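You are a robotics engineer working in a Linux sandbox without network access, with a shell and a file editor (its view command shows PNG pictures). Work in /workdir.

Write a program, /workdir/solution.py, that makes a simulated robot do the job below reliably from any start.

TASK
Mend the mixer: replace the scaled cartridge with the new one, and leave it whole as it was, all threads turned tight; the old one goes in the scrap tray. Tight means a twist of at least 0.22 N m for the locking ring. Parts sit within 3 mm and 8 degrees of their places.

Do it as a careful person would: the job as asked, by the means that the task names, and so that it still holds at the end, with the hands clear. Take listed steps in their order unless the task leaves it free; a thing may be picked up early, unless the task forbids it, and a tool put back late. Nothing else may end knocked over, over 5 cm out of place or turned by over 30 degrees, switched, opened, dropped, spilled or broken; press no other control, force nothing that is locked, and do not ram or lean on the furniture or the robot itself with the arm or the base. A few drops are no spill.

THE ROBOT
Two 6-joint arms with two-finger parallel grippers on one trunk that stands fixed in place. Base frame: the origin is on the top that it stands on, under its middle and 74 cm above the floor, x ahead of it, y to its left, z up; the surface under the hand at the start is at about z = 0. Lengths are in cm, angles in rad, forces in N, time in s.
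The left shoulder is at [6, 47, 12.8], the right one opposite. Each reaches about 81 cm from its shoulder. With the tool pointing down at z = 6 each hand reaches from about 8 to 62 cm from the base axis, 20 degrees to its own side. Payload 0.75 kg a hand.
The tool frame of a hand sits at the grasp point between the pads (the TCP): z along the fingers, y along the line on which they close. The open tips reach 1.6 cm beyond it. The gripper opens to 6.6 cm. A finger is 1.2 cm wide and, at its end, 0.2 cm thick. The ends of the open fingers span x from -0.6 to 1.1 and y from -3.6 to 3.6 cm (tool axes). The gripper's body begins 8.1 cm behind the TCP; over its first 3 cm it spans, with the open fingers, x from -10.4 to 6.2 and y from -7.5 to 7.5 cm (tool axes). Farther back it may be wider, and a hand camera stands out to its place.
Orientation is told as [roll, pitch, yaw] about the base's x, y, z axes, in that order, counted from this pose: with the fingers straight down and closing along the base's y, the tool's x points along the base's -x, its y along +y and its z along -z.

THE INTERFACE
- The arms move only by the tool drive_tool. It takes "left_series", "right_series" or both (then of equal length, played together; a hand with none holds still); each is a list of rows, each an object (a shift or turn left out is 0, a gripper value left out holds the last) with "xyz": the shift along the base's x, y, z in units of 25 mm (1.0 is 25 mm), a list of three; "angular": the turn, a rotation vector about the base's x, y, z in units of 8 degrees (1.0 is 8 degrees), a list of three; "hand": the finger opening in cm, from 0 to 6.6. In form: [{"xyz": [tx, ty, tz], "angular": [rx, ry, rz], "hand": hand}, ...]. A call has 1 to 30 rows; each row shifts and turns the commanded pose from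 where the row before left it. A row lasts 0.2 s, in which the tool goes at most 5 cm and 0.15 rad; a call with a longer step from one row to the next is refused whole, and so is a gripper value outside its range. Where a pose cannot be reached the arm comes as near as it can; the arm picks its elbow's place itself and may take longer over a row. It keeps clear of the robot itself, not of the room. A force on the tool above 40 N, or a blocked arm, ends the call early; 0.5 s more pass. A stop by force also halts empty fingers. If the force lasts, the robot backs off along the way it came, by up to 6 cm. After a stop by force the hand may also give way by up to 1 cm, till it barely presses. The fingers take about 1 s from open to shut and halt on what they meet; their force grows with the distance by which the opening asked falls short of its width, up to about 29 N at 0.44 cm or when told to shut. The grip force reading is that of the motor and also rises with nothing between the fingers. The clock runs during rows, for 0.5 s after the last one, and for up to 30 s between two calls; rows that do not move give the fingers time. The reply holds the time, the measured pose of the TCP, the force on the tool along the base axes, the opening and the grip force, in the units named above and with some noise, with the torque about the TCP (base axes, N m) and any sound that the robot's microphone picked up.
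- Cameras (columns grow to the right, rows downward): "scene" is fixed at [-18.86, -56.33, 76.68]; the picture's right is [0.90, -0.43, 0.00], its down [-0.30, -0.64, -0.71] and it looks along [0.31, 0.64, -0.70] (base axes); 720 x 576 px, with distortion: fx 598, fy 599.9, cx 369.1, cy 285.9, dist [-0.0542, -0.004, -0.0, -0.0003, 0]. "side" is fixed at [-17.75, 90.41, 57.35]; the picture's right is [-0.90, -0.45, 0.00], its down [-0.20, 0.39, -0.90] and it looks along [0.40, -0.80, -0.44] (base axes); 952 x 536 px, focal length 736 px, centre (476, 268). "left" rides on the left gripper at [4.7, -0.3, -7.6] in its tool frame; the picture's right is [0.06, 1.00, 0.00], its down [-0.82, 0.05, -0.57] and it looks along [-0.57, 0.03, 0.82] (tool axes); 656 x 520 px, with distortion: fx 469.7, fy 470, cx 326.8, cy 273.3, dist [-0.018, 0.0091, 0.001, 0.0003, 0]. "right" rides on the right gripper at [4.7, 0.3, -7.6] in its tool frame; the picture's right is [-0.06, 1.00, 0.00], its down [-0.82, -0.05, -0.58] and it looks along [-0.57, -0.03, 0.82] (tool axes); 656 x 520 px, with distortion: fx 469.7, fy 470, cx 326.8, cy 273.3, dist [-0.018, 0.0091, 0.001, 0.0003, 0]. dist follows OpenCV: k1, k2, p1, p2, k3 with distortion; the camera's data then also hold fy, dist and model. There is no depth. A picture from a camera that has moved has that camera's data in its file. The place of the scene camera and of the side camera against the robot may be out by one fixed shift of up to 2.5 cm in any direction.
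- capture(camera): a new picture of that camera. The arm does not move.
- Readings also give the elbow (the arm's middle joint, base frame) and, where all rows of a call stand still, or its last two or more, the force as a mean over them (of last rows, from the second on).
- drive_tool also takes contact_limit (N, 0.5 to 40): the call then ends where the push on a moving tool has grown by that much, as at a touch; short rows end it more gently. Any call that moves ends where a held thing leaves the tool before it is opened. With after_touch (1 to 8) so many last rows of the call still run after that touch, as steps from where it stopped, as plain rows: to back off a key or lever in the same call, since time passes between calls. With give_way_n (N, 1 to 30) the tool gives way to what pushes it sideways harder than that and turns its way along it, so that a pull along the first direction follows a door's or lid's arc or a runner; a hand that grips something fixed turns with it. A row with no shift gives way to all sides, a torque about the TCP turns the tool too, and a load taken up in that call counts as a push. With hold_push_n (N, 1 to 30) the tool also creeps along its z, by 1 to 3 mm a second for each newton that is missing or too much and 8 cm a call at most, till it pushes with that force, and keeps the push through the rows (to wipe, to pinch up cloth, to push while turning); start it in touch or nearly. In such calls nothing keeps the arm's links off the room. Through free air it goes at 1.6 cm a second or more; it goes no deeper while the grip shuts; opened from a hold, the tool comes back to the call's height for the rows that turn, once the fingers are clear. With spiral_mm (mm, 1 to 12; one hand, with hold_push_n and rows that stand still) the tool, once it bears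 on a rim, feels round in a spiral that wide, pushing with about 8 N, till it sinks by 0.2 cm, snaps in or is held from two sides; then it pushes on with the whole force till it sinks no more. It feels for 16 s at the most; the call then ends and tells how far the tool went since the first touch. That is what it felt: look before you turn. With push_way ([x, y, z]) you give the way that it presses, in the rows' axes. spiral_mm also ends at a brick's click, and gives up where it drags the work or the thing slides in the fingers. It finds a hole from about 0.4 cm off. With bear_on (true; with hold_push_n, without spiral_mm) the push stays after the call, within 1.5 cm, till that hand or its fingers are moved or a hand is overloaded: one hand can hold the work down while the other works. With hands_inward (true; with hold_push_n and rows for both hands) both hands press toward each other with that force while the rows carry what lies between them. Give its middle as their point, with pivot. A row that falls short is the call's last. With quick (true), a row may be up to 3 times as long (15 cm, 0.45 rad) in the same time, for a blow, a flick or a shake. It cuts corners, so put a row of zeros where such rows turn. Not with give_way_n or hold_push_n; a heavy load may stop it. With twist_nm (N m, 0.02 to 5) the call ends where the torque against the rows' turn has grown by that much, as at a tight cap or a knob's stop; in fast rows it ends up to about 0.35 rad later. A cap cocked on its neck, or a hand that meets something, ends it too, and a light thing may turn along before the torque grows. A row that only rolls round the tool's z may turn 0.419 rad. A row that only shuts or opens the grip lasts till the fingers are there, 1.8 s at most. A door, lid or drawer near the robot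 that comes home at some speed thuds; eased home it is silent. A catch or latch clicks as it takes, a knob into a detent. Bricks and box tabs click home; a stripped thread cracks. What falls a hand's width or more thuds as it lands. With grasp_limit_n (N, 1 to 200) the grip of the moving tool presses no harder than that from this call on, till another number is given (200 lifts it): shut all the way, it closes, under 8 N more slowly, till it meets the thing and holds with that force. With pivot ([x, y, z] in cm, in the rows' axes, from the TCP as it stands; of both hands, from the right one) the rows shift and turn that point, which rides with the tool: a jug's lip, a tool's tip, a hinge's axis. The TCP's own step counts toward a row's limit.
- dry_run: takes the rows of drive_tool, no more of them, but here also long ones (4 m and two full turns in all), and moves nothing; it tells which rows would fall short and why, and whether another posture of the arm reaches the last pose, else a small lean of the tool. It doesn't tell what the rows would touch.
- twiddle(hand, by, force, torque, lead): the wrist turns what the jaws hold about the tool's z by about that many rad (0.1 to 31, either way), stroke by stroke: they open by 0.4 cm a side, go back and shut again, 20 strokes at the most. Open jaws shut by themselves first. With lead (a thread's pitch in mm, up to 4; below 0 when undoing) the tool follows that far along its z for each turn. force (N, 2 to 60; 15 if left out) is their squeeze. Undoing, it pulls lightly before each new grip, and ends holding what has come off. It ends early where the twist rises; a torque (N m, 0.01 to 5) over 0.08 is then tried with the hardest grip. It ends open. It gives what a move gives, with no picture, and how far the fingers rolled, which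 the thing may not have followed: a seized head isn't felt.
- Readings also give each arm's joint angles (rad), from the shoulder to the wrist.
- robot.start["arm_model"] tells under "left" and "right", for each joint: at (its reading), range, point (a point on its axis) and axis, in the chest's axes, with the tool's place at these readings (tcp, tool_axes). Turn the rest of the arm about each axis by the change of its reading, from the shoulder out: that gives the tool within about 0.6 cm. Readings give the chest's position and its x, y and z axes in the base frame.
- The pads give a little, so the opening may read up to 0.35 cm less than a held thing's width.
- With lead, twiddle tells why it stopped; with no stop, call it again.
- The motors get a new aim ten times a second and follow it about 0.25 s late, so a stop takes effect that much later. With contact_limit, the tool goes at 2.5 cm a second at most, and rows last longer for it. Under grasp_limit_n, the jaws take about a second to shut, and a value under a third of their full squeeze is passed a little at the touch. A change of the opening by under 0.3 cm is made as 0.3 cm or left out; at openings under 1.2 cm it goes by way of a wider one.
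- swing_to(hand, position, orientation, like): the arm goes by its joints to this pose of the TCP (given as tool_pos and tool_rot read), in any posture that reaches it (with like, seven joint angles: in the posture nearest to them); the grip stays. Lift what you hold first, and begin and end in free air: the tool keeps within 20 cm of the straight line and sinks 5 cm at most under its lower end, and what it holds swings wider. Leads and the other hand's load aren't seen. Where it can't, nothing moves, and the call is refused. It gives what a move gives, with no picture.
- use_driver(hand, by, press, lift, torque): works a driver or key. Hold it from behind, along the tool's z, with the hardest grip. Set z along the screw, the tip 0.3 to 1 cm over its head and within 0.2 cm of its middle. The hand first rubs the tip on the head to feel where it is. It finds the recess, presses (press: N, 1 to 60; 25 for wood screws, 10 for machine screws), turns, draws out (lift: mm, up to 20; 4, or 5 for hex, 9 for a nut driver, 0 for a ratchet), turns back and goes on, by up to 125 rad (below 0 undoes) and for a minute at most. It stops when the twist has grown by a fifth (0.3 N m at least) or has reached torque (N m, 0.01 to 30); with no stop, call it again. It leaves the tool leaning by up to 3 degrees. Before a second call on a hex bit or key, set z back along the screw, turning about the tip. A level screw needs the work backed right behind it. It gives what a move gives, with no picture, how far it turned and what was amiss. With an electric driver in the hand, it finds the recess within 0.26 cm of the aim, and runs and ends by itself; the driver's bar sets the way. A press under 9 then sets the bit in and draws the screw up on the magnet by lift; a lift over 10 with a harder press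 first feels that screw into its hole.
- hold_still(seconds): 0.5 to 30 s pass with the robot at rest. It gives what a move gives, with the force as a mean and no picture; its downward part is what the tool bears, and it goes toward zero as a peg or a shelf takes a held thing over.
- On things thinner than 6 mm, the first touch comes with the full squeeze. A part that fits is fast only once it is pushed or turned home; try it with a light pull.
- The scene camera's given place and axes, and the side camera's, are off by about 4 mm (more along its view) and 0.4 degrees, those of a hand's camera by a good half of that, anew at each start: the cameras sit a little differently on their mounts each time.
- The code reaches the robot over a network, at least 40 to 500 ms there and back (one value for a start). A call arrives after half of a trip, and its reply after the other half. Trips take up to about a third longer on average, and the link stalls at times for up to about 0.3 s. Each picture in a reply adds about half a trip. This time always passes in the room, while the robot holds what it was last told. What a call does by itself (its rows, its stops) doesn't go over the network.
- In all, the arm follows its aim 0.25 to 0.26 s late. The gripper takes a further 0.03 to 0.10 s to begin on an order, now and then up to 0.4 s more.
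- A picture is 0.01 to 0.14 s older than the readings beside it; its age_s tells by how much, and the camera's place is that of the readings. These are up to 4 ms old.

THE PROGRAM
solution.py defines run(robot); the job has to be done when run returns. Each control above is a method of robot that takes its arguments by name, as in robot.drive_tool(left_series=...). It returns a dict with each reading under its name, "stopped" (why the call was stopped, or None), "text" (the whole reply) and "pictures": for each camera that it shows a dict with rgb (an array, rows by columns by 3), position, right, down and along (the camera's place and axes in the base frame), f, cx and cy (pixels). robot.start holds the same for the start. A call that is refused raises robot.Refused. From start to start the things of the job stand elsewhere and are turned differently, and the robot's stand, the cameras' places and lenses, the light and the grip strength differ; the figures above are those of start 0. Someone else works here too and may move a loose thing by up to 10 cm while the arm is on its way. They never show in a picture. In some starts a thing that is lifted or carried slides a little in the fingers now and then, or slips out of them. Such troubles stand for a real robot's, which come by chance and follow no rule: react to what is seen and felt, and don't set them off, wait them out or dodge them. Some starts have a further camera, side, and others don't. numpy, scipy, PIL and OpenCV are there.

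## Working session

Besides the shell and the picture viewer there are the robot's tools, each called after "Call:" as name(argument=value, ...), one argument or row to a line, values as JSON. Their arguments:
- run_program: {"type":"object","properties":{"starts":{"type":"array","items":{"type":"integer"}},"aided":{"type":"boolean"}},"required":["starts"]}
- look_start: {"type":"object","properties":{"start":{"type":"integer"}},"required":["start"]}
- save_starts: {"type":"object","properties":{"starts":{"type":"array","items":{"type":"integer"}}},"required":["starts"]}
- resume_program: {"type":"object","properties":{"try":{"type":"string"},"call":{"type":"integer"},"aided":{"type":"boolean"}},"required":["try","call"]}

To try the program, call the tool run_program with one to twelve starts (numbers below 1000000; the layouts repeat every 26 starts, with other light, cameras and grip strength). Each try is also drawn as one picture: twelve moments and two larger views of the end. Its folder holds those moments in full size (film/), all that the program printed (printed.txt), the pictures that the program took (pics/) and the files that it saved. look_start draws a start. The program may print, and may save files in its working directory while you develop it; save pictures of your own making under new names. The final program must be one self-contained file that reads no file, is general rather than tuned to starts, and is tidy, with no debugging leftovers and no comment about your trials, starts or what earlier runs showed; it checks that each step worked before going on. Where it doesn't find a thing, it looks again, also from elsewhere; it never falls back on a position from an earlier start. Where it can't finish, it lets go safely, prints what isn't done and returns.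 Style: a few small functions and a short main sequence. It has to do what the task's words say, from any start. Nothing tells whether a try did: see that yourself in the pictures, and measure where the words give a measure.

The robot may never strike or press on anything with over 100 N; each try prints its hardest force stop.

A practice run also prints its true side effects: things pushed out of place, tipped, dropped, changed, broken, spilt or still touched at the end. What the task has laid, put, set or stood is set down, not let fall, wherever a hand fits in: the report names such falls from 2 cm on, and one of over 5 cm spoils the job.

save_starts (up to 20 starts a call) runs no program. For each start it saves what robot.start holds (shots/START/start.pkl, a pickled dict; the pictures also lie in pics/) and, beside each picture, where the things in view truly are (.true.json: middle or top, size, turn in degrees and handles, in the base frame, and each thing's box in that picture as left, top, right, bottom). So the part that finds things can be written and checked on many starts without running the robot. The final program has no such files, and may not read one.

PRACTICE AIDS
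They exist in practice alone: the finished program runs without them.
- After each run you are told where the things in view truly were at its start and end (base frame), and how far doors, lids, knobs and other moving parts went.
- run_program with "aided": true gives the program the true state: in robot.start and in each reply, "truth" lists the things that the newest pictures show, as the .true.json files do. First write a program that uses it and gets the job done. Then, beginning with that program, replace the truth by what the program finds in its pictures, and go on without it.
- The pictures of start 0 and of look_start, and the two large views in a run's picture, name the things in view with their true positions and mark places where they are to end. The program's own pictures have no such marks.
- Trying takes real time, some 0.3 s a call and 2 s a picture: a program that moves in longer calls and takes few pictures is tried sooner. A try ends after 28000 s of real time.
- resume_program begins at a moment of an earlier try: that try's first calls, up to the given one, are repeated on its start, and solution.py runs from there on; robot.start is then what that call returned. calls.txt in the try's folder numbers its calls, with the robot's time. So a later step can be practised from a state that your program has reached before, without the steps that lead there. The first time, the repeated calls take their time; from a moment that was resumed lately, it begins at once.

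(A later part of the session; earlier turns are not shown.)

```bash
cd /workdir; python3 -c "
import json,pickle
for s in range(20):
    d=pickle.load(open(f'shots/{s}/start.pkl','rb'))
    t=json.load(open(f'shots/{s}/pics/000_scene.true.json'))
    print(s, list(d['pictures']), d['pictures']['scene']['position'], d['pictures']['scene']['f'], d['pictures']['scene']['rgb'].shape, d['pictures']['left']['rgb'].shape, d['pictures']['left']['f'],d['left_tool_pos'],d['right_tool_pos'], d['chest position'])
    for o in (t if isinstance(t,list) else t['things']): print('    ',o)
" | cut -c1-250 | head -150
```

```text
0 ['scene', 'right', 'left', 'side'] [-18.86 -56.33  76.68] 598.0 (576, 720, 3) (520, 656, 3) 469.7 [29.26, 19.99, 31.63] [26.91, -10.38, 31.59] [0.0, 0.01, 12.81]
     {'name': 'new cartridge', 'centre': [23.8, -2.8, 3.3], 'size': [2.5, 2.8, 6.6], 'yaw': -170.0, 'tilt': 0, 'foot_top_z': [0.0, 6.6], 'box': [462, 293, 479, 327]}
     {'name': 'mixer shroud', 'centre': [16.0, 7.0, 13.0], 'size': [4.6, 4.6, 4.4], 'yaw': -90.0, 'tilt': 0, 'foot_top_z': [10.8, 15.2], 'box': [390, 231, 419, 262]}
     {'name': 'mixer handle', 'centre': [13.0, 7.0, 16.5], 'size': [4.0, 10.0, 2.3], 'yaw': -90.0, 'tilt': 0, 'foot_top_z': [15.3, 17.6], 'box': [356, 212, 418, 240]}
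     {'name': 'scrap', 'top': [11.6, -23.1, 0.4], 'size': [12.4, 9.4], 'yaw': 97.0}
     {'name': 'mixer leaflet', 'centre': [46.0, 37.6, 13.3], 'size': [42.0, 19.3, 26.5], 'yaw': -86.0, 'tilt': 0, 'foot_top_z': [0.0, 26.5], 'box': [373, 32, 554, 233]}
     {'name': 'scrap tray', 'centre': [11.6, -23.1, 1.4], 'size': [13.0, 10.0, 2.8], 'yaw': 97.0, 'tilt': 0, 'foot_top_z': [0.0, 2.8], 'box': [419, 390, 530, 497]}
     {'name': 'marker pen', 'centre': [49.0, -26.0, 0.9], 'size': [13.5, 2.0, 1.8], 'yaw': -15.0, 'tilt': 0, 'foot_top_z': [0.0, 1.8], 'box': [659, 354, 723, 375]}
1 ['scene', 'right', 'left', 'side'] [-62.93  97.18  97.7 ] 740.4 (576, 720, 3) (520, 656, 3) 469.7 [28.89, 30.33, 34.52] [30.01, -47.02, 32.43] [-0.0, 0.01, 12.81]
     {'name': 'new cartridge', 'centre': [9.3, -5.0, 3.3], 'size': [2.5, 2.8, 6.6], 'yaw': 5.0, 'tilt': 0, 'foot_top_z': [0.0, 6.6], 'box': [473, 319, 486, 349]}
     {'name': 'mixer shroud', 'centre': [16.0, 12.0, 13.0], 'size': [4.6, 4.6, 4.4], 'yaw': -90.0, 'tilt': 0, 'foot_top_z': [10.8, 15.2], 'box': [391, 306, 415, 331]}
     {'name': 'mixer handle', 'centre': [13.0, 12.0, 16.5], 'size': [4.0, 10.0, 2.3], 'yaw': -90.0, 'tilt': 0, 'foot_top_z': [15.3, 17.6], 'box': [393, 290, 438, 317]}
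     {'name': 'scrap', 'top': [19.0, -13.9, 0.4], 'size': [12.4, 9.4], 'yaw': -108.0}
     {'name': 'mixer leaflet', 'centre': [40.0, 49.9, 13.3], 'size': [42.0, 19.3, 26.5], 'yaw': -79.0, 'tilt': 0, 'foot_top_z': [0.0, 26.5], 'box': [34, 226, 278, 486]}
     {'name': 'notebook', 'centre': [47.0, -36.0, 0.7], 'size': [15.5, 21.0, 1.3], 'yaw': -82.0, 'tilt': 0, 'foot_top_z': [0.0, 1.3], 'box': [394, 207, 491, 255]}
2 ['scene', 'right', 'left', 'side'] [-28.78 -46.11 104.64] 740.4 (576, 720, 3) (520, 656, 3) 469.7 [29.16, 20.11, 31.67] [30.04, -47.0, 32.44] [0.02, 0.0, 12.79]
     {'name': 'new cartridge', 'centre': [3.5, -13.3, 3.3], 'size': [2.5, 2.8, 6.6], 'yaw': -155.0, 'tilt': 0, 'foot_top_z': [0.0, 6.6], 'box': [372, 402, 391, 432]}
     {'name': 'mixer shroud', 'centre': [16.0, 12.0, 13.0], 'size': [4.6, 4.6, 4.4], 'yaw': -90.0, 'tilt': 0, 'foot_top_z': [10.8, 15.2], 'box': [317, 217, 346, 249]}
     {'name': 'mixer handle', 'centre': [13.0, 12.0, 16.5], 'size': [4.0, 10.0, 2.3], 'yaw': -90.0, 'tilt': 0, 'foot_top_z': [15.3, 17.6], 'box': [286, 200, 344, 243]}
     {'name': 'scrap', 'top': [20.0, -23.0, 0.4], 'size': [12.4, 9.4], 'yaw': -94.0}
     {'name': 'notebook', 'centre': [47.0, -36.0, 0.7], 'size': [15.5, 21.0, 1.3], 'yaw': -82.0, 'tilt': 0, 'foot_top_z': [0.0, 1.3], 'box': [604, 284, 742, 421]}
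     {'name': 'mixer leaflet', 'centre': [36.4, 51.8, 13.3], 'size': [42.0, 19.3, 26.5], 'yaw': -85.0, 'tilt': 0, 'foot_top_z': [0.0, 26.5], 'box': [184, -17, 392, 182]}
     {'name': 'scrap tray', 'centre': [20.0, -23.0, 1.4], 'size': [13.0, 10.0, 2.8], 'yaw': -94.0, 'tilt': 0, 'foot_top_z': [0.0, 2.8], 'box': [454, 348, 557, 447]}
3 ['scene', 'right', 'left', 'side'] [-118.34  150.37  142.78] 740.4 (576, 720, 3) (520, 656, 3) 469.7 [31.12, 28.04, 34.36] [30.02, -46.97, 32.41] [0.0, 0.0, 12.79]
     {'name': 'new cartridge', 'centre': [21.6, 2.6, 3.3], 'size': [2.5, 2.8, 6.6], 'yaw': -23.0, 'tilt': 0, 'foot_top_z': [0.0, 6.6], 'box': [383, 295, 387, 313]}
     {'name': 'mixer shroud', 'centre': [16.0, 12.0, 13.0], 'size': [4.6, 4.6, 4.4], 'yaw': -90.0, 'tilt': 0, 'foot_top_z': [10.8, 15.2], 'box': [368, 293, 383, 308]}
     {'name': 'mixer handle', 'centre': [13.0, 12.0, 16.5], 'size': [4.0, 10.0, 2.3], 'yaw': -90.0, 'tilt': 0, 'foot_top_z': [15.3, 17.6], 'box': [369, 283, 396, 299]}
     {'name': 'scrap', 'top': [20.0, -23.0, 0.4], 'size': [12.4, 9.4], 'yaw': -94.0}
     {'name': 'mixer leaflet', 'centre': [33.6, 51.7, 13.3], 'size': [42.0, 19.3, 26.5], 'yaw': -73.0, 'tilt': 0, 'foot_top_z': [0.0, 26.5], 'box': [171, 253, 305, 415]}
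     {'name': 'notebook', 'centre': [47.0, -36.0, 0.7], 'size': [15.5, 21.0, 1.3], 'yaw': -82.0, 'tilt': 0, 'foot_top_z': [0.0, 1.3], 'box': [372, 227, 438, 260]}
     {'name': 'scrap tray', 'centre': [20.0, -23.0, 1.4], 'size': [13.0, 10.0, 2.8], 'yaw': -94.0, 'tilt': 0, 'foot_top_z': [0.0, 2.8], 'box': [415, 267, 451, 296]}
4 ['scene', 'right', 'left', 'side'] [-41.13  74.85 125.67] 740.4 (576, 720, 3) (520, 656, 3) 469.7 [28.12, 21.62, 31.71] [30.02, -46.97, 32.42] [0.02, -0.01, 12.79]
     {'name': 'new cartridge', 'centre': [21.3, -1.1, 3.3], 'size': [2.5, 2.8, 6.6], 'yaw': -79.0, 'tilt': 0, 'foot_top_z': [0.0, 6.6], 'box': [441, 322, 454, 348]}
     {'name': 'mixer shroud', 'centre': [16.0, 12.0, 13.0], 'size': [4.6, 4.6, 4.4], 'yaw': -90.0, 'tilt': 0, 'foot_top_z': [10.8, 15.2], 'box': [411, 345, 435, 371]}
     {'name': 'mixer handle', 'centre': [13.0, 12.0, 16.5], 'size': [4.0, 10.0, 2.3], 'yaw': -90.0, 'tilt': 0, 'foot_top_z': [15.3, 17.6], 'box': [413, 332, 458, 370]}
     {'name': 'scrap', 'top': [20.0, -23.0, 0.4], 'size': [12.4, 9.4], 'yaw': -94.0}
     {'name': 'mixer leaflet', 'centre': [48.2, 40.4, 13.3], 'size': [42.0, 19.3, 26.5], 'yaw': -94.0, 'tilt': 0, 'foot_top_z': [0.0, 26.5], 'box': [72, 218, 315, 453]}
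     {'name': 'notebook', 'centre': [47.0, -36.0, 0.7], 'size': [15.5, 21.0, 1.3], 'yaw': -82.0, 'tilt': 0, 'foot_top_z': [0.0, 1.3], 'box': [426, 177, 528, 245]}
     {'name': 'scrap tray', 'centre': [20.0, -23.0, 1.4], 'size': [13.0, 10.0, 2.8], 'yaw': -94.0, 'tilt': 0, 'foot_top_z': [0.0, 2.8], 'box': [487, 266, 557, 321]}
5 ['scene', 'right', 'left', 'side'] [-42.02 -54.76  85.47] 625.3 (576, 720, 3) (520, 656, 3) 469.7 [27.2, 31.9, 31.78] [30.04, -46.98, 32.38] [-0.01, -0.01, 12.8]
     {'name': 'new cartridge', 'centre': [7.1, -19.3, 3.3], 'size': [2.5, 2.8, 6.6], 'yaw': 154.0, 'tilt': 0, 'foot_top_z': [0.0, 6.6], 'box': [358, 400, 374, 434]}
     {'name': 'mixer shroud', 'centre': [16.0, 12.0, 13.0], 'size': [4.6, 4.6, 4.4], 'yaw': -90.0, 'tilt': 0, 'foot_top_z': [10.8, 15.2], 'box': [241, 253, 269, 282]}
     {'name': 'mixer handle', 'centre': [13.0, 12.0, 16.5], 'size': [4.0, 10.0, 2.3], 'yaw': -90.0, 'tilt': 0, 'foot_top_z': [15.3, 17.6], 'box': [215, 238, 265, 272]}
     {'name': 'scrap', 'top': [18.6, -5.9, 0.4], 'size': [12.4, 9.4], 'yaw': 87.0}
     {'name': 'mixer leaflet', 'centre': [37.1, 32.0, 13.3], 'size': [42.0, 19.3, 26.5], 'yaw': -91.0, 'tilt': 0, 'foot_top_z': [0.0, 26.5], 'box': [170, 86, 362, 286]}
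     {'name': 'notebook', 'centre': [47.0, -36.0, 0.7], 'size': [15.5, 21.0, 1.3], 'yaw': -82.0, 'tilt': 0, 'foot_top_z': [0.0, 1.3]}
6 ['scene', 'right', 'left', 'side'] [-64.06  60.63  78.8 ] 546.5 (576, 720, 3) (520, 656, 3) 469.7 [27.6, 22.23, 31.66] [30.02, -47.03, 32.4] [-0.0, 0.01, 12.8]
     {'name': 'new cartridge', 'centre': [3.0, -19.9, 3.3], 'size': [2.5, 2.8, 6.6], 'yaw': 148.0, 'tilt': 0, 'foot_top_z': [0.0, 6.6], 'box': [511, 327, 525, 354]}
     {'name': 'mixer shroud', 'centre': [16.0, 12.0, 13.0], 'size': [4.6, 4.6, 4.4], 'yaw': -90.0, 'tilt': 0, 'foot_top_z': [10.8, 15.2], 'box': [358, 309, 380, 332]}
     {'name': 'mixer handle', 'centre': [13.0, 12.0, 16.5], 'size': [4.0, 10.0, 2.3], 'yaw': -90.0, 'tilt': 0, 'foot_top_z': [15.3, 17.6], 'box': [359, 294, 393, 321]}
     {'name': 'scrap', 'top': [20.2, -6.6, 0.4], 'size': [12.4, 9.4], 'yaw': -85.0}
     {'name': 'mixer leaflet', 'centre': [41.3, 49.0, 13.3], 'size': [42.0, 19.3, 26.5], 'yaw': -83.0, 'tilt': 0, 'foot_top_z': [0.0, 26.5], 'box': [30, 237, 274, 423]}
     {'name': 'notebook', 'centre': [47.0, -36.0, 0.7], 'size': [15.5, 21.0, 1.3], 'yaw': -82.0, 'tilt': 0, 'foot_top_z': [0.0, 1.3], 'box': [412, 234, 496, 277]}
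     {'name': 'scrap tray', 'centre': [20.2, -6.6, 1.4], 'size': [13.0, 10.0, 2.8], 'yaw': -85.0, 'tilt': 0, 'foot_top_z': [0.0, 2.8], 'box': [393, 304, 459, 348]}
7 ['scene', 'right', 'left', 'side'] [-41.42 -58.75  82.75] 693.4 (576, 720, 3) (520, 656, 3) 469.7 [30.04, 47.11, 32.4] [30.03, -47.12, 32.38] [0.0, 0.0, 12.8]
     {'name': 'new cartridge', 'centre': [5.8, -13.6, 3.3], 'size': [2.5, 2.8, 6.6], 'yaw': 79.0, 'tilt': 0, 'foot_top_z': [0.0, 6.6], 'box': [300, 418, 318, 457]}
     {'name': 'mixer shroud', 'centre': [16.0, 2.0, 13.0], 'size': [4.6, 4.6, 4.4], 'yaw': -90.0, 'tilt': 0, 'foot_top_z': [10.8, 15.2], 'box': [256, 294, 288, 326]}
     {'name': 'mixer handle', 'centre': [13.0, 2.0, 16.5], 'size': [4.0, 10.0, 2.3], 'yaw': -90.0, 'tilt': 0, 'foot_top_z': [15.3, 17.6], 'box': [228, 276, 284, 315]}
     {'name': 'scrap', 'top': [20.0, -33.0, 0.4], 'size': [12.4, 9.4], 'yaw': -94.0}
     {'name': 'mixer leaflet', 'centre': [32.1, 36.9, 13.3], 'size': [42.0, 19.3, 26.5], 'yaw': -88.0, 'tilt': 0, 'foot_top_z': [0.0, 26.5], 'box': [103, 93, 316, 311]}
     {'name': 'notebook', 'centre': [47.0, -46.0, 0.7], 'size': [15.5, 21.0, 1.3], 'yaw': -82.0, 'tilt': 0, 'foot_top_z': [0.0, 1.3], 'box': [587, 338, 685, 444]}
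     {'name': 'scrap tray', 'centre': [20.0, -33.0, 1.4], 'size': [13.0, 10.0, 2.8], 'yaw': -94.0, 'tilt': 0, 'foot_top_z': [0.0, 2.8], 'box': [422, 400, 507, 491]}
     {'name': 'marker pen', 'centre': [49.0, -31.0, 0.9], 'size': [13.5, 2.0, 1.8], 'yaw': -15.0, 'tilt': 0, 'foot_top_z': [0.0, 1.8]}
8 ['scene', 'right', 'left', 'side'] [-19.66 -45.65 100.55] 658.8 (576, 720, 3) (520, 656, 3) 469.7 [28.61, 20.84, 31.68] [30.02, -47.02, 32.4] [0.01, -0.01, 12.79]
     {'name': 'new cartridge', 'centre': [13.8, -8.0, 3.3], 'size': [2.5, 2.8, 6.6], 'yaw': -165.0, 'tilt': 0, 'foot_top_z': [0.0, 6.6], 'box': [413, 373, 430, 401]}
     {'name': 'mixer shroud', 'centre': [16.0, 12.0, 13.0], 'size': [4.6, 4.6, 4.4], 'yaw': -90.0, 'tilt': 0, 'foot_top_z': [10.8, 15.2], 'box': [350, 253, 378, 281]}
     {'name': 'mixer handle', 'centre': [13.0, 12.0, 16.5], 'size': [4.0, 10.0, 2.3], 'yaw': -90.0, 'tilt': 0, 'foot_top_z': [15.3, 17.6], 'box': [319, 236, 376, 272]}
     {'name': 'scrap', 'top': [20.0, -23.0, 0.4], 'size': [12.4, 9.4], 'yaw': -94.0}
     {'name': 'mixer leaflet', 'centre': [43.4, 40.3, 13.3], 'size': [42.0, 19.3, 26.5], 'yaw': -79.0, 'tilt': 0, 'foot_top_z': [0.0, 26.5], 'box': [300, 19, 510, 234]}
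     {'name': 'notebook', 'centre': [47.0, -36.0, 0.7], 'size': [15.5, 21.0, 1.3], 'yaw': -82.0, 'tilt': 0, 'foot_top_z': [0.0, 1.3], 'box': [610, 350, 739, 494]}
     {'name': 'scrap tray', 'centre': [20.0, -23.0, 1.4], 'size': [13.0, 10.0, 2.8], 'yaw': -94.0, 'tilt': 0, 'foot_top_z': [0.0, 2.8], 'box': [462, 393, 558, 491]}
9 ['scene', 'right', 'left', 'side'] [-36.11  54.03  96.99] 607.3 (576, 720, 3) (520, 656, 3) 469.7 [31.34, 27.84, 31.73] [30.02, -47.0, 32.42] [0.01, -0.02, 12.81]
     {'name': 'new cartridge', 'centre': [17.2, -18.0, 3.3], 'size': [2.5, 2.8, 6.6], 'yaw': 53.0, 'tilt': 0, 'foot_top_z': [0.0, 6.6], 'box': [511, 321, 526, 348]}
     {'name': 'mixer shroud', 'centre': [16.0, 12.0, 13.0], 'size': [4.6, 4.6, 4.4], 'yaw': -90.0, 'tilt': 0, 'foot_top_z': [10.8, 15.2], 'box': [395, 361, 420, 389]}
     {'name': 'mixer handle', 'centre': [13.0, 12.0, 16.5], 'size': [4.0, 10.0, 2.3], 'yaw': -90.0, 'tilt': 0, 'foot_top_z': [15.3, 17.6], 'box': [397, 347, 442, 390]}
     {'name': 'scrap', 'top': [21.0, -3.9, 0.4], 'size': [12.4, 9.4], 'yaw': 179.0}
     {'name': 'mixer leaflet', 'centre': [46.7, 42.1, 13.3], 'size': [42.0, 19.3, 26.5], 'yaw': -92.0, 'tilt': 0, 'foot_top_z': [0.0, 26.5], 'box': [28, 236, 308, 462]}
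     {'name': 'notebook', 'centre': [47.0, -36.0, 0.7], 'size': [15.5, 21.0, 1.3], 'yaw': -82.0, 'tilt': 0, 'foot_top_z': [0.0, 1.3], 'box': [437, 204, 539, 271]}
10 ['scene', 'right', 'left', 'side'] [-101.52  -47.42  140.99] 740.4 (576, 720, 3) (520, 656, 3) 469.7 [26.27, 12.15, 31.63] [27.83, -7.69, 31.54] [0.02, 0.01, 12.79]
     {'name': 'new cartridge', 'centre': [8.8, -7.7, 3.3], 'size': [2.5, 2.8, 6.6], 'yaw': -23.0, 'tilt': 0, 'foot_top_z': [0.0, 6.6], 'box': [414, 352, 425, 376]}
     {'name': 'mixer shroud', 'centre': [16.0, 7.0, 13.0], 'size': [4.6, 4.6, 4.4], 'yaw': -90.0, 'tilt': 0, 'foot_top_z': [10.8, 15.2], 'box': [368, 291, 387, 311]}
     {'name': 'mixer handle', 'centre': [13.0, 7.0, 16.5], 'size': [4.0, 10.0, 2.3], 'yaw': -90.0, 'tilt': 0, 'foot_top_z': [15.3, 17.6], 'box': [363, 278, 385, 308]}
     {'name': 'scrap', 'top': [20.0, -28.0, 0.4], 'size': [12.4, 9.4], 'yaw': -94.0}
     {'name': 'scrap tray', 'centre': [20.0, -28.0, 1.4], 'size': [13.0, 10.0, 2.8], 'yaw': -94.0, 'tilt': 0, 'foot_top_z': [0.0, 2.8], 'box': [482, 338, 546, 388]}
     {'name': 'mixer leaflet', 'centre': [32.4, 43.0, 13.3], 'size': [42.0, 19.3, 26.5], 'yaw': -108.0, 'tilt': 0, 'foot_top_z': [0.0, 26.5], 'box': [215, 141, 363, 309]}
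     {'name': 'marker pen', 'centre': [49.0, -26.0, 0.9], 'size': [13.5, 2.0, 1.8], 'yaw': -15.0, 'tilt': 0, 'foot_top_z': [0.0, 1.8], 'box': [522, 289, 538, 304]}
11 ['scene', 'right', 'left', 'side'] [-50.91  54.34  69.59] 676.9 (576, 720, 3) (520, 656, 3) 469.7 [30.56, 34.2, 31.77] [30.03, -46.99, 32.42] [0.02, -0.01, 12.8]
     {'name': 'new cartridge', 'centre': [8.6, -4.1, 3.3], 'size': [2.5, 2.8, 6.6], 'yaw': -19.0, 'tilt': 0, 'foot_top_z': [0.0, 6.6], 'box': [445, 368, 460, 406]}
     {'name': 'mixer shroud', 'centre': [16.0, 12.0, 13.0], 'size': [4.6, 4.6, 4.4], 'yaw': -90.0, 'tilt': 0, 'foot_top_z': [10.8, 15.2], 'box': [324, 336, 356, 369]}
     {'name': 'mixer handle', 'centre': [13.0, 12.0, 16.5], 'size': [4.0, 10.0, 2.3], 'yaw': -90.0, 'tilt': 0, 'foot_top_z': [15.3, 17.6], 'box': [325, 313, 377, 353]}
     {'name': 'scrap', 'top': [14.3, -13.7, 0.4], 'size': [12.4, 9.4], 'yaw': 3.0}
     {'name': 'mixer leaflet', 'centre': [36.8, 30.1, 13.3], 'size': [42.0, 19.3, 26.5], 'yaw': -82.0, 'tilt': 0, 'foot_top_z': [0.0, 26.5], 'box': [4, 195, 317, 475]}
     {'name': 'notebook', 'centre': [47.0, -36.0, 0.7], 'size': [15.5, 21.0, 1.3], 'yaw': -82.0, 'tilt': 0, 'foot_top_z': [0.0, 1.3], 'box': [393, 229, 508, 286]}
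12 ['scene', 'right', 'left', 'side'] [ -5.43  72.61 104.36] 653.0 (576, 720, 3) (520, 656, 3) 469.7 [36.96, 44.25, 31.75] [30.03, -46.97, 32.4] [-0.01, 0.02, 12.79]
     {'name': 'new cartridge', 'centre': [11.2, 0.9, 3.3], 'size': [2.5, 2.8, 6.6], 'yaw': 14.0, 'tilt': 0, 'foot_top_z': [0.0, 6.6], 'box': [456, 257, 471, 284]}
     {'name': 'mixer shroud', 'centre': [16.0, 12.0, 13.0], 'size': [4.6, 4.6, 4.4], 'yaw': -90.0, 'tilt': 0, 'foot_top_z': [10.8, 15.2], 'box': [405, 261, 433, 289]}
     {'name': 'mixer handle', 'centre': [13.0, 12.0, 16.5], 'size': [4.0, 10.0, 2.3], 'yaw': -90.0, 'tilt': 0, 'foot_top_z': [15.3, 17.6], 'box': [408, 246, 467, 280]}
     {'name': 'scrap', 'top': [20.0, -23.0, 0.4], 'size': [12.4, 9.4], 'yaw': -94.0}
     {'name': 'mixer leaflet', 'centre': [41.7, 48.4, 13.3], 'size': [42.0, 19.3, 26.5], 'yaw': -105.0, 'tilt': 0, 'foot_top_z': [0.0, 26.5], 'box': [-6, 223, 291, 542]}
     {'name': 'notebook', 'centre': [47.0, -36.0, 0.7], 'size': [15.5, 21.0, 1.3], 'yaw': -82.0, 'tilt': 0, 'foot_top_z': [0.0, 1.3], 'box': [334, 70, 440, 135]}
     {'name': 'scrap tray', 'centre': [20.0, -23.0, 1.4], 'size': [13.0, 10.0, 2.8], 'yaw': -94.0, 'tilt': 0, 'foot_top_z': [0.0, 2.8], 'box': [437, 146, 504, 207]}
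13 ['scene', 'right', 'left', 'side'] [-8.26 76.86 93.4 ] 685.2 (576, 720, 3) (520, 656, 3) 469.7 [29.94, 40.23, 31.82] [30.04, -46.96, 32.43] [0.01, 0.01, 12.79]
     {'name': 'new cartridge', 'centre': [1.8, 14.9, 3.3], 'size': [2.5, 2.8, 6.6], 'yaw': -48.0, 'tilt': 0, 'foot_top_z': [0.0, 6.6], 'box': [447, 334, 465, 366]}
     {'name': 'mixer shroud', 'centre': [16.0, 12.0, 13.0], 'size': [4.6, 4.6, 4.4], 'yaw': -90.0, 'tilt': 0, 'foot_top_z': [10.8, 15.2], 'box': [366, 258, 396, 288]}
     {'name': 'mixer handle', 'centre': [13.0, 12.0, 16.5], 'size': [4.0, 10.0, 2.3], 'yaw': -90.0, 'tilt': 0, 'foot_top_z': [15.3, 17.6], 'box': [368, 240, 434, 270]}
     {'name': 'scrap', 'top': [15.3, -13.2, 0.4], 'size': [12.4, 9.4], 'yaw': -127.0}
     {'name': 'mixer leaflet', 'centre': [39.9, 37.9, 13.3], 'size': [42.0, 19.3, 26.5], 'yaw': -110.0, 'tilt': 0, 'foot_top_z': [0.0, 26.5], 'box': [-7, 216, 304, 535]}
     {'name': 'notebook', 'centre': [47.0, -36.0, 0.7], 'size': [15.5, 21.0, 1.3], 'yaw': -82.0, 'tilt': 0, 'foot_top_z': [0.0, 1.3], 'box': [277, 81, 387, 140]}
14 ['scene', 'right', 'left', 'side'] [-77.58  69.08  99.09] 740.4 (576, 720, 3) (520, 656, 3) 469.7 [28.76, 20.72, 31.63] [30.0, -46.92, 32.41] [0.01, 0.02, 12.79]
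     {'name': 'new cartridge', 'centre': [17.7, -10.1, 3.3], 'size': [2.5, 2.8, 6.6], 'yaw': 38.0, 'tilt': 0, 'foot_top_z': [0.0, 6.6], 'box': [438, 302, 450, 331]}
     {'name': 'mixer shroud', 'centre': [16.0, 12.0, 13.0], 'size': [4.6, 4.6, 4.4], 'yaw': -90.0, 'tilt': 0, 'foot_top_z': [10.8, 15.2], 'box': [346, 308, 371, 333]}
     {'name': 'mixer handle', 'centre': [13.0, 12.0, 16.5], 'size': [4.0, 10.0, 2.3], 'yaw': -90.0, 'tilt': 0, 'foot_top_z': [15.3, 17.6], 'box': [347, 291, 385, 324]}
     {'name': 'scrap', 'top': [20.0, -23.0, 0.4], 'size': [12.4, 9.4], 'yaw': -94.0}
     {'name': 'mixer leaflet', 'centre': [33.1, 43.2, 13.3], 'size': [42.0, 19.3, 26.5], 'yaw': -77.0, 'tilt': 0, 'foot_top_z': [0.0, 26.5], 'box': [28, 210, 292, 458]}
     {'name': 'notebook', 'centre': [47.0, -36.0, 0.7], 'size': [15.5, 21.0, 1.3], 'yaw': -82.0, 'tilt': 0, 'foot_top_z': [0.0, 1.3], 'box': [410, 204, 507, 260]}
     {'name': 'scrap tray', 'centre': [20.0, -23.0, 1.4], 'size': [13.0, 10.0, 2.8], 'yaw': -94.0, 'tilt': 0, 'foot_top_z': [0.0, 2.8], 'box': [450, 277, 521, 316]}
15 ['scene', 'right', 'left', 'side'] [-35.9  60.8  84.6] 624.9 (576, 720, 3) (520, 656, 3) 469.7 [30.86, 33.48, 31.79] [30.02, -47.01, 32.41] [-0.01, -0.0, 12.81]
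     {'name': 'new cartridge', 'centre': [15.4, -0.5, 3.3], 'size': [2.5, 2.8, 6.6], 'yaw': -81.0, 'tilt': 0, 'foot_top_z': [0.0, 6.6], 'box': [416, 350, 431, 383]}
     {'name': 'mixer shroud', 'centre': [16.0, 12.0, 13.0], 'size': [4.6, 4.6, 4.4], 'yaw': -90.0, 'tilt': 0, 'foot_top_z': [10.8, 15.2], 'box': [357, 349, 386, 380]}
     {'name': 'mixer handle', 'centre': [13.0, 12.0, 16.5], 'size': [4.0, 10.0, 2.3], 'yaw': -90.0, 'tilt': 0, 'foot_top_z': [15.3, 17.6], 'box': [359, 330, 413, 372]}
     {'name': 'scrap', 'top': [11.7, -19.2, 0.4], 'size': [12.4, 9.4], 'yaw': -170.0}
     {'name': 'mixer leaflet', 'centre': [40.3, 32.8, 13.3], 'size': [42.0, 19.3, 26.5], 'yaw': -99.0, 'tilt': 0, 'foot_top_z': [0.0, 26.5], 'box': [7, 218, 322, 494]}
     {'name': 'notebook', 'centre': [47.0, -36.0, 0.7], 'size': [15.5, 21.0, 1.3], 'yaw': -82.0, 'tilt': 0, 'foot_top_z': [0.0, 1.3], 'box': [378, 202, 483, 262]}
16 ['scene', 'right', 'left', 'side'] [-35.3  -51.47  89.38] 740.4 (576, 720, 3) (520, 656, 3) 469.7 [29.39, 38.47, 31.83] [30.03, -47.06, 32.42] [-0.0, 0.01, 12.8]
     {'name': 'new cartridge', 'centre': [22.4, 1.9, 3.3], 'size': [2.5, 2.8, 6.6], 'yaw': 105.0, 'tilt': 0, 'foot_top_z': [0.0, 6.6], 'box': [470, 323, 488, 360]}
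     {'name': 'mixer shroud', 'centre': [16.0, 12.0, 13.0], 'size': [4.6, 4.6, 4.4], 'yaw': -90.0, 'tilt': 0, 'foot_top_z': [10.8, 15.2], 'box': [394, 263, 426, 294]}
     {'name': 'mixer handle', 'centre': [13.0, 12.0, 16.5], 'size': [4.0, 10.0, 2.3], 'yaw': -90.0, 'tilt': 0, 'foot_top_z': [15.3, 17.6], 'box': [361, 241, 425, 277]}
     {'name': 'scrap', 'top': [14.2, -12.1, 0.4], 'size': [12.4, 9.4], 'yaw': -65.0}
     {'name': 'mixer leaflet', 'centre': [37.0, 32.3, 13.3], 'size': [42.0, 19.3, 26.5], 'yaw': -95.0, 'tilt': 0, 'foot_top_z': [0.0, 26.5], 'box': [332, 39, 551, 305]}
     {'name': 'notebook', 'centre': [47.0, -36.0, 0.7], 'size': [15.5, 21.0, 1.3], 'yaw': -82.0, 'tilt': 0, 'foot_top_z': [0.0, 1.3], 'box': [703, 403, 742, 476]}
17 ['scene', 'right', 'left', 'side'] [-64.96  83.15  89.02] 740.4 (576, 720, 3) (520, 656, 3) 469.7 [33.55, 33.92, 31.74] [30.01, -46.94, 32.39] [-0.02, -0.02, 12.79]
     {'name': 'new cartridge', 'centre': [18.6, -1.6, 3.3], 'size': [2.5, 2.8, 6.6], 'yaw': 25.0, 'tilt': 0, 'foot_top_z': [0.0, 6.6], 'box': [399, 319, 412, 351]}
     {'name': 'mixer shroud', 'centre': [16.0, 12.0, 13.0], 'size': [4.6, 4.6, 4.4], 'yaw': -90.0, 'tilt': 0, 'foot_top_z': [10.8, 15.2], 'box': [350, 315, 376, 343]}
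     {'name': 'mixer handle', 'centre': [13.0, 12.0, 16.5], 'size': [4.0, 10.0, 2.3], 'yaw': -90.0, 'tilt': 0, 'foot_top_z': [15.3, 17.6], 'box': [351, 298, 399, 327]}
     {'name': 'scrap', 'top': [15.5, -16.5, 0.4], 'size': [12.4, 9.4], 'yaw': 168.0}
     {'name': 'mixer leaflet', 'centre': [35.8, 37.3, 13.3], 'size': [42.0, 19.3, 26.5], 'yaw': -80.0, 'tilt': 0, 'foot_top_z': [0.0, 26.5], 'box': [38, 212, 305, 480]}
     {'name': 'notebook', 'centre': [47.0, -36.0, 0.7], 'size': [15.5, 21.0, 1.3], 'yaw': -82.0, 'tilt': 0, 'foot_top_z': [0.0, 1.3], 'box': [374, 215, 476, 266]}
18 ['scene', 'right', 'left', 'side'] [-42.97  70.87  74.86] 637.2 (576, 720, 3) (520, 656, 3) 469.7 [30.23, 28.99, 31.76] [30.04, -46.95, 32.45] [-0.01, 0.0, 12.81]
     {'name': 'new cartridge', 'centre': [5.2, 7.9, 3.3], 'size': [2.5, 2.8, 6.6], 'yaw': -2.0, 'tilt': 0, 'foot_top_z': [0.0, 6.6], 'box': [458, 378, 475, 415]}
     {'name': 'mixer shroud', 'centre': [16.0, 12.0, 13.0], 'size': [4.6, 4.6, 4.4], 'yaw': -90.0, 'tilt': 0, 'foot_top_z': [10.8, 15.2], 'box': [390, 317, 419, 348]}
     {'name': 'mixer handle', 'centre': [13.0, 12.0, 16.5], 'size': [4.0, 10.0, 2.3], 'yaw': -90.0, 'tilt': 0, 'foot_top_z': [15.3, 17.6], 'box': [393, 299, 447, 331]}
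     {'name': 'scrap', 'top': [20.0, -23.0, 0.4], 'size': [12.4, 9.4], 'yaw': -94.0}
     {'name': 'mixer leaflet', 'centre': [43.9, 39.5, 13.3], 'size': [42.0, 19.3, 26.5], 'yaw': -83.0, 'tilt': 0, 'foot_top_z': [0.0, 26.5], 'box': [7, 217, 305, 479]}
     {'name': 'notebook', 'centre': [47.0, -36.0, 0.7], 'size': [15.5, 21.0, 1.3], 'yaw': -82.0, 'tilt': 0, 'foot_top_z': [0.0, 1.3], 'box': [402, 213, 506, 264]}
     {'name': 'scrap tray', 'centre': [20.0, -23.0, 1.4], 'size': [13.0, 10.0, 2.8], 'yaw': -94.0, 'tilt': 0, 'foot_top_z': [0.0, 2.8], 'box': [472, 274, 547, 324]}
19 ['scene', 'right', 'left', 'side'] [-40.47  56.52  83.15] 595.2 (576, 720, 3) (520, 656, 3) 469.7 [27.92, 7.67, 31.5] [25.42, -13.66, 31.62] [-0.0, 0.0, 12.79]
     {'name': 'new cartridge', 'centre': [18.2, -10.5, 3.3], 'size': [2.5, 2.8, 6.6], 'yaw': -121.0, 'tilt': 0, 'foot_top_z': [0.0, 6.6], 'box': [442, 269, 455, 300]}
     {'name': 'mixer shroud', 'centre': [16.0, 2.0, 13.0], 'size': [4.6, 4.6, 4.4], 'yaw': -90.0, 'tilt': 0, 'foot_top_z': [10.8, 15.2], 'box': [398, 269, 425, 298]}
     {'name': 'mixer handle', 'centre': [13.0, 2.0, 16.5], 'size': [4.0, 10.0, 2.3], 'yaw': -90.0, 'tilt': 0, 'foot_top_z': [15.3, 17.6], 'box': [401, 253, 449, 289]}
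     {'name': 'scrap', 'top': [17.4, -23.9, 0.4], 'size': [12.4, 9.4], 'yaw': 103.0}
```

```bash
cd /workdir; mkdir -p dev out; cat > dev/mont.py <<'E'
import cv2, numpy as np, sys
def mont(ims, cols, w=None):
    if w: ims=[cv2.resize(i,(w,int(i.shape[0]*w/i.shape[1])),interpolation=cv2.INTER_AREA if w<i.shape[1] else cv2.INTER_CUBIC) for i in ims]
    H=max(i.shape[0] for i in ims); W=max(i.shape[1] for i in ims)
    rows=(len(ims)+cols-1)//cols
    o=np.zeros((rows*H,cols*W,3),np.uint8)
    for k,i in enumerate(ims):
        o[k//cols*H:k//cols*H+i.shape[0],k%cols*W:k%cols*W+i.shape[1]]=i
    return o
if __name__=='__main__':
    out,cols,w=sys.argv[1],int(sys.argv[2]),int(sys.argv[3])
    ims=[]
    for f in sys.argv[4:]:
        i=cv2.imread(f); cv2.putText(i,f[-32:],(5,18),0,0.6,(0,255,255),2); ims.append(i)
    cv2.imwrite(out,mont(ims,cols,w or None))
E
python3 dev/mont.py out/a.png 4 480 shots/{1,2,3,4,5,6,7,8,9,10,11,12}/pics/000_scene.png; python3 dev/mont.py out/b.png 4 480 shots/{13,14,15,16,17,18,19}/pics/000_scene.png; python3 dev/mont.py out/c.png 3 640 shots/{5,7,11,15,16,17}/pics/000_left.png
```

```text
(no output)
```

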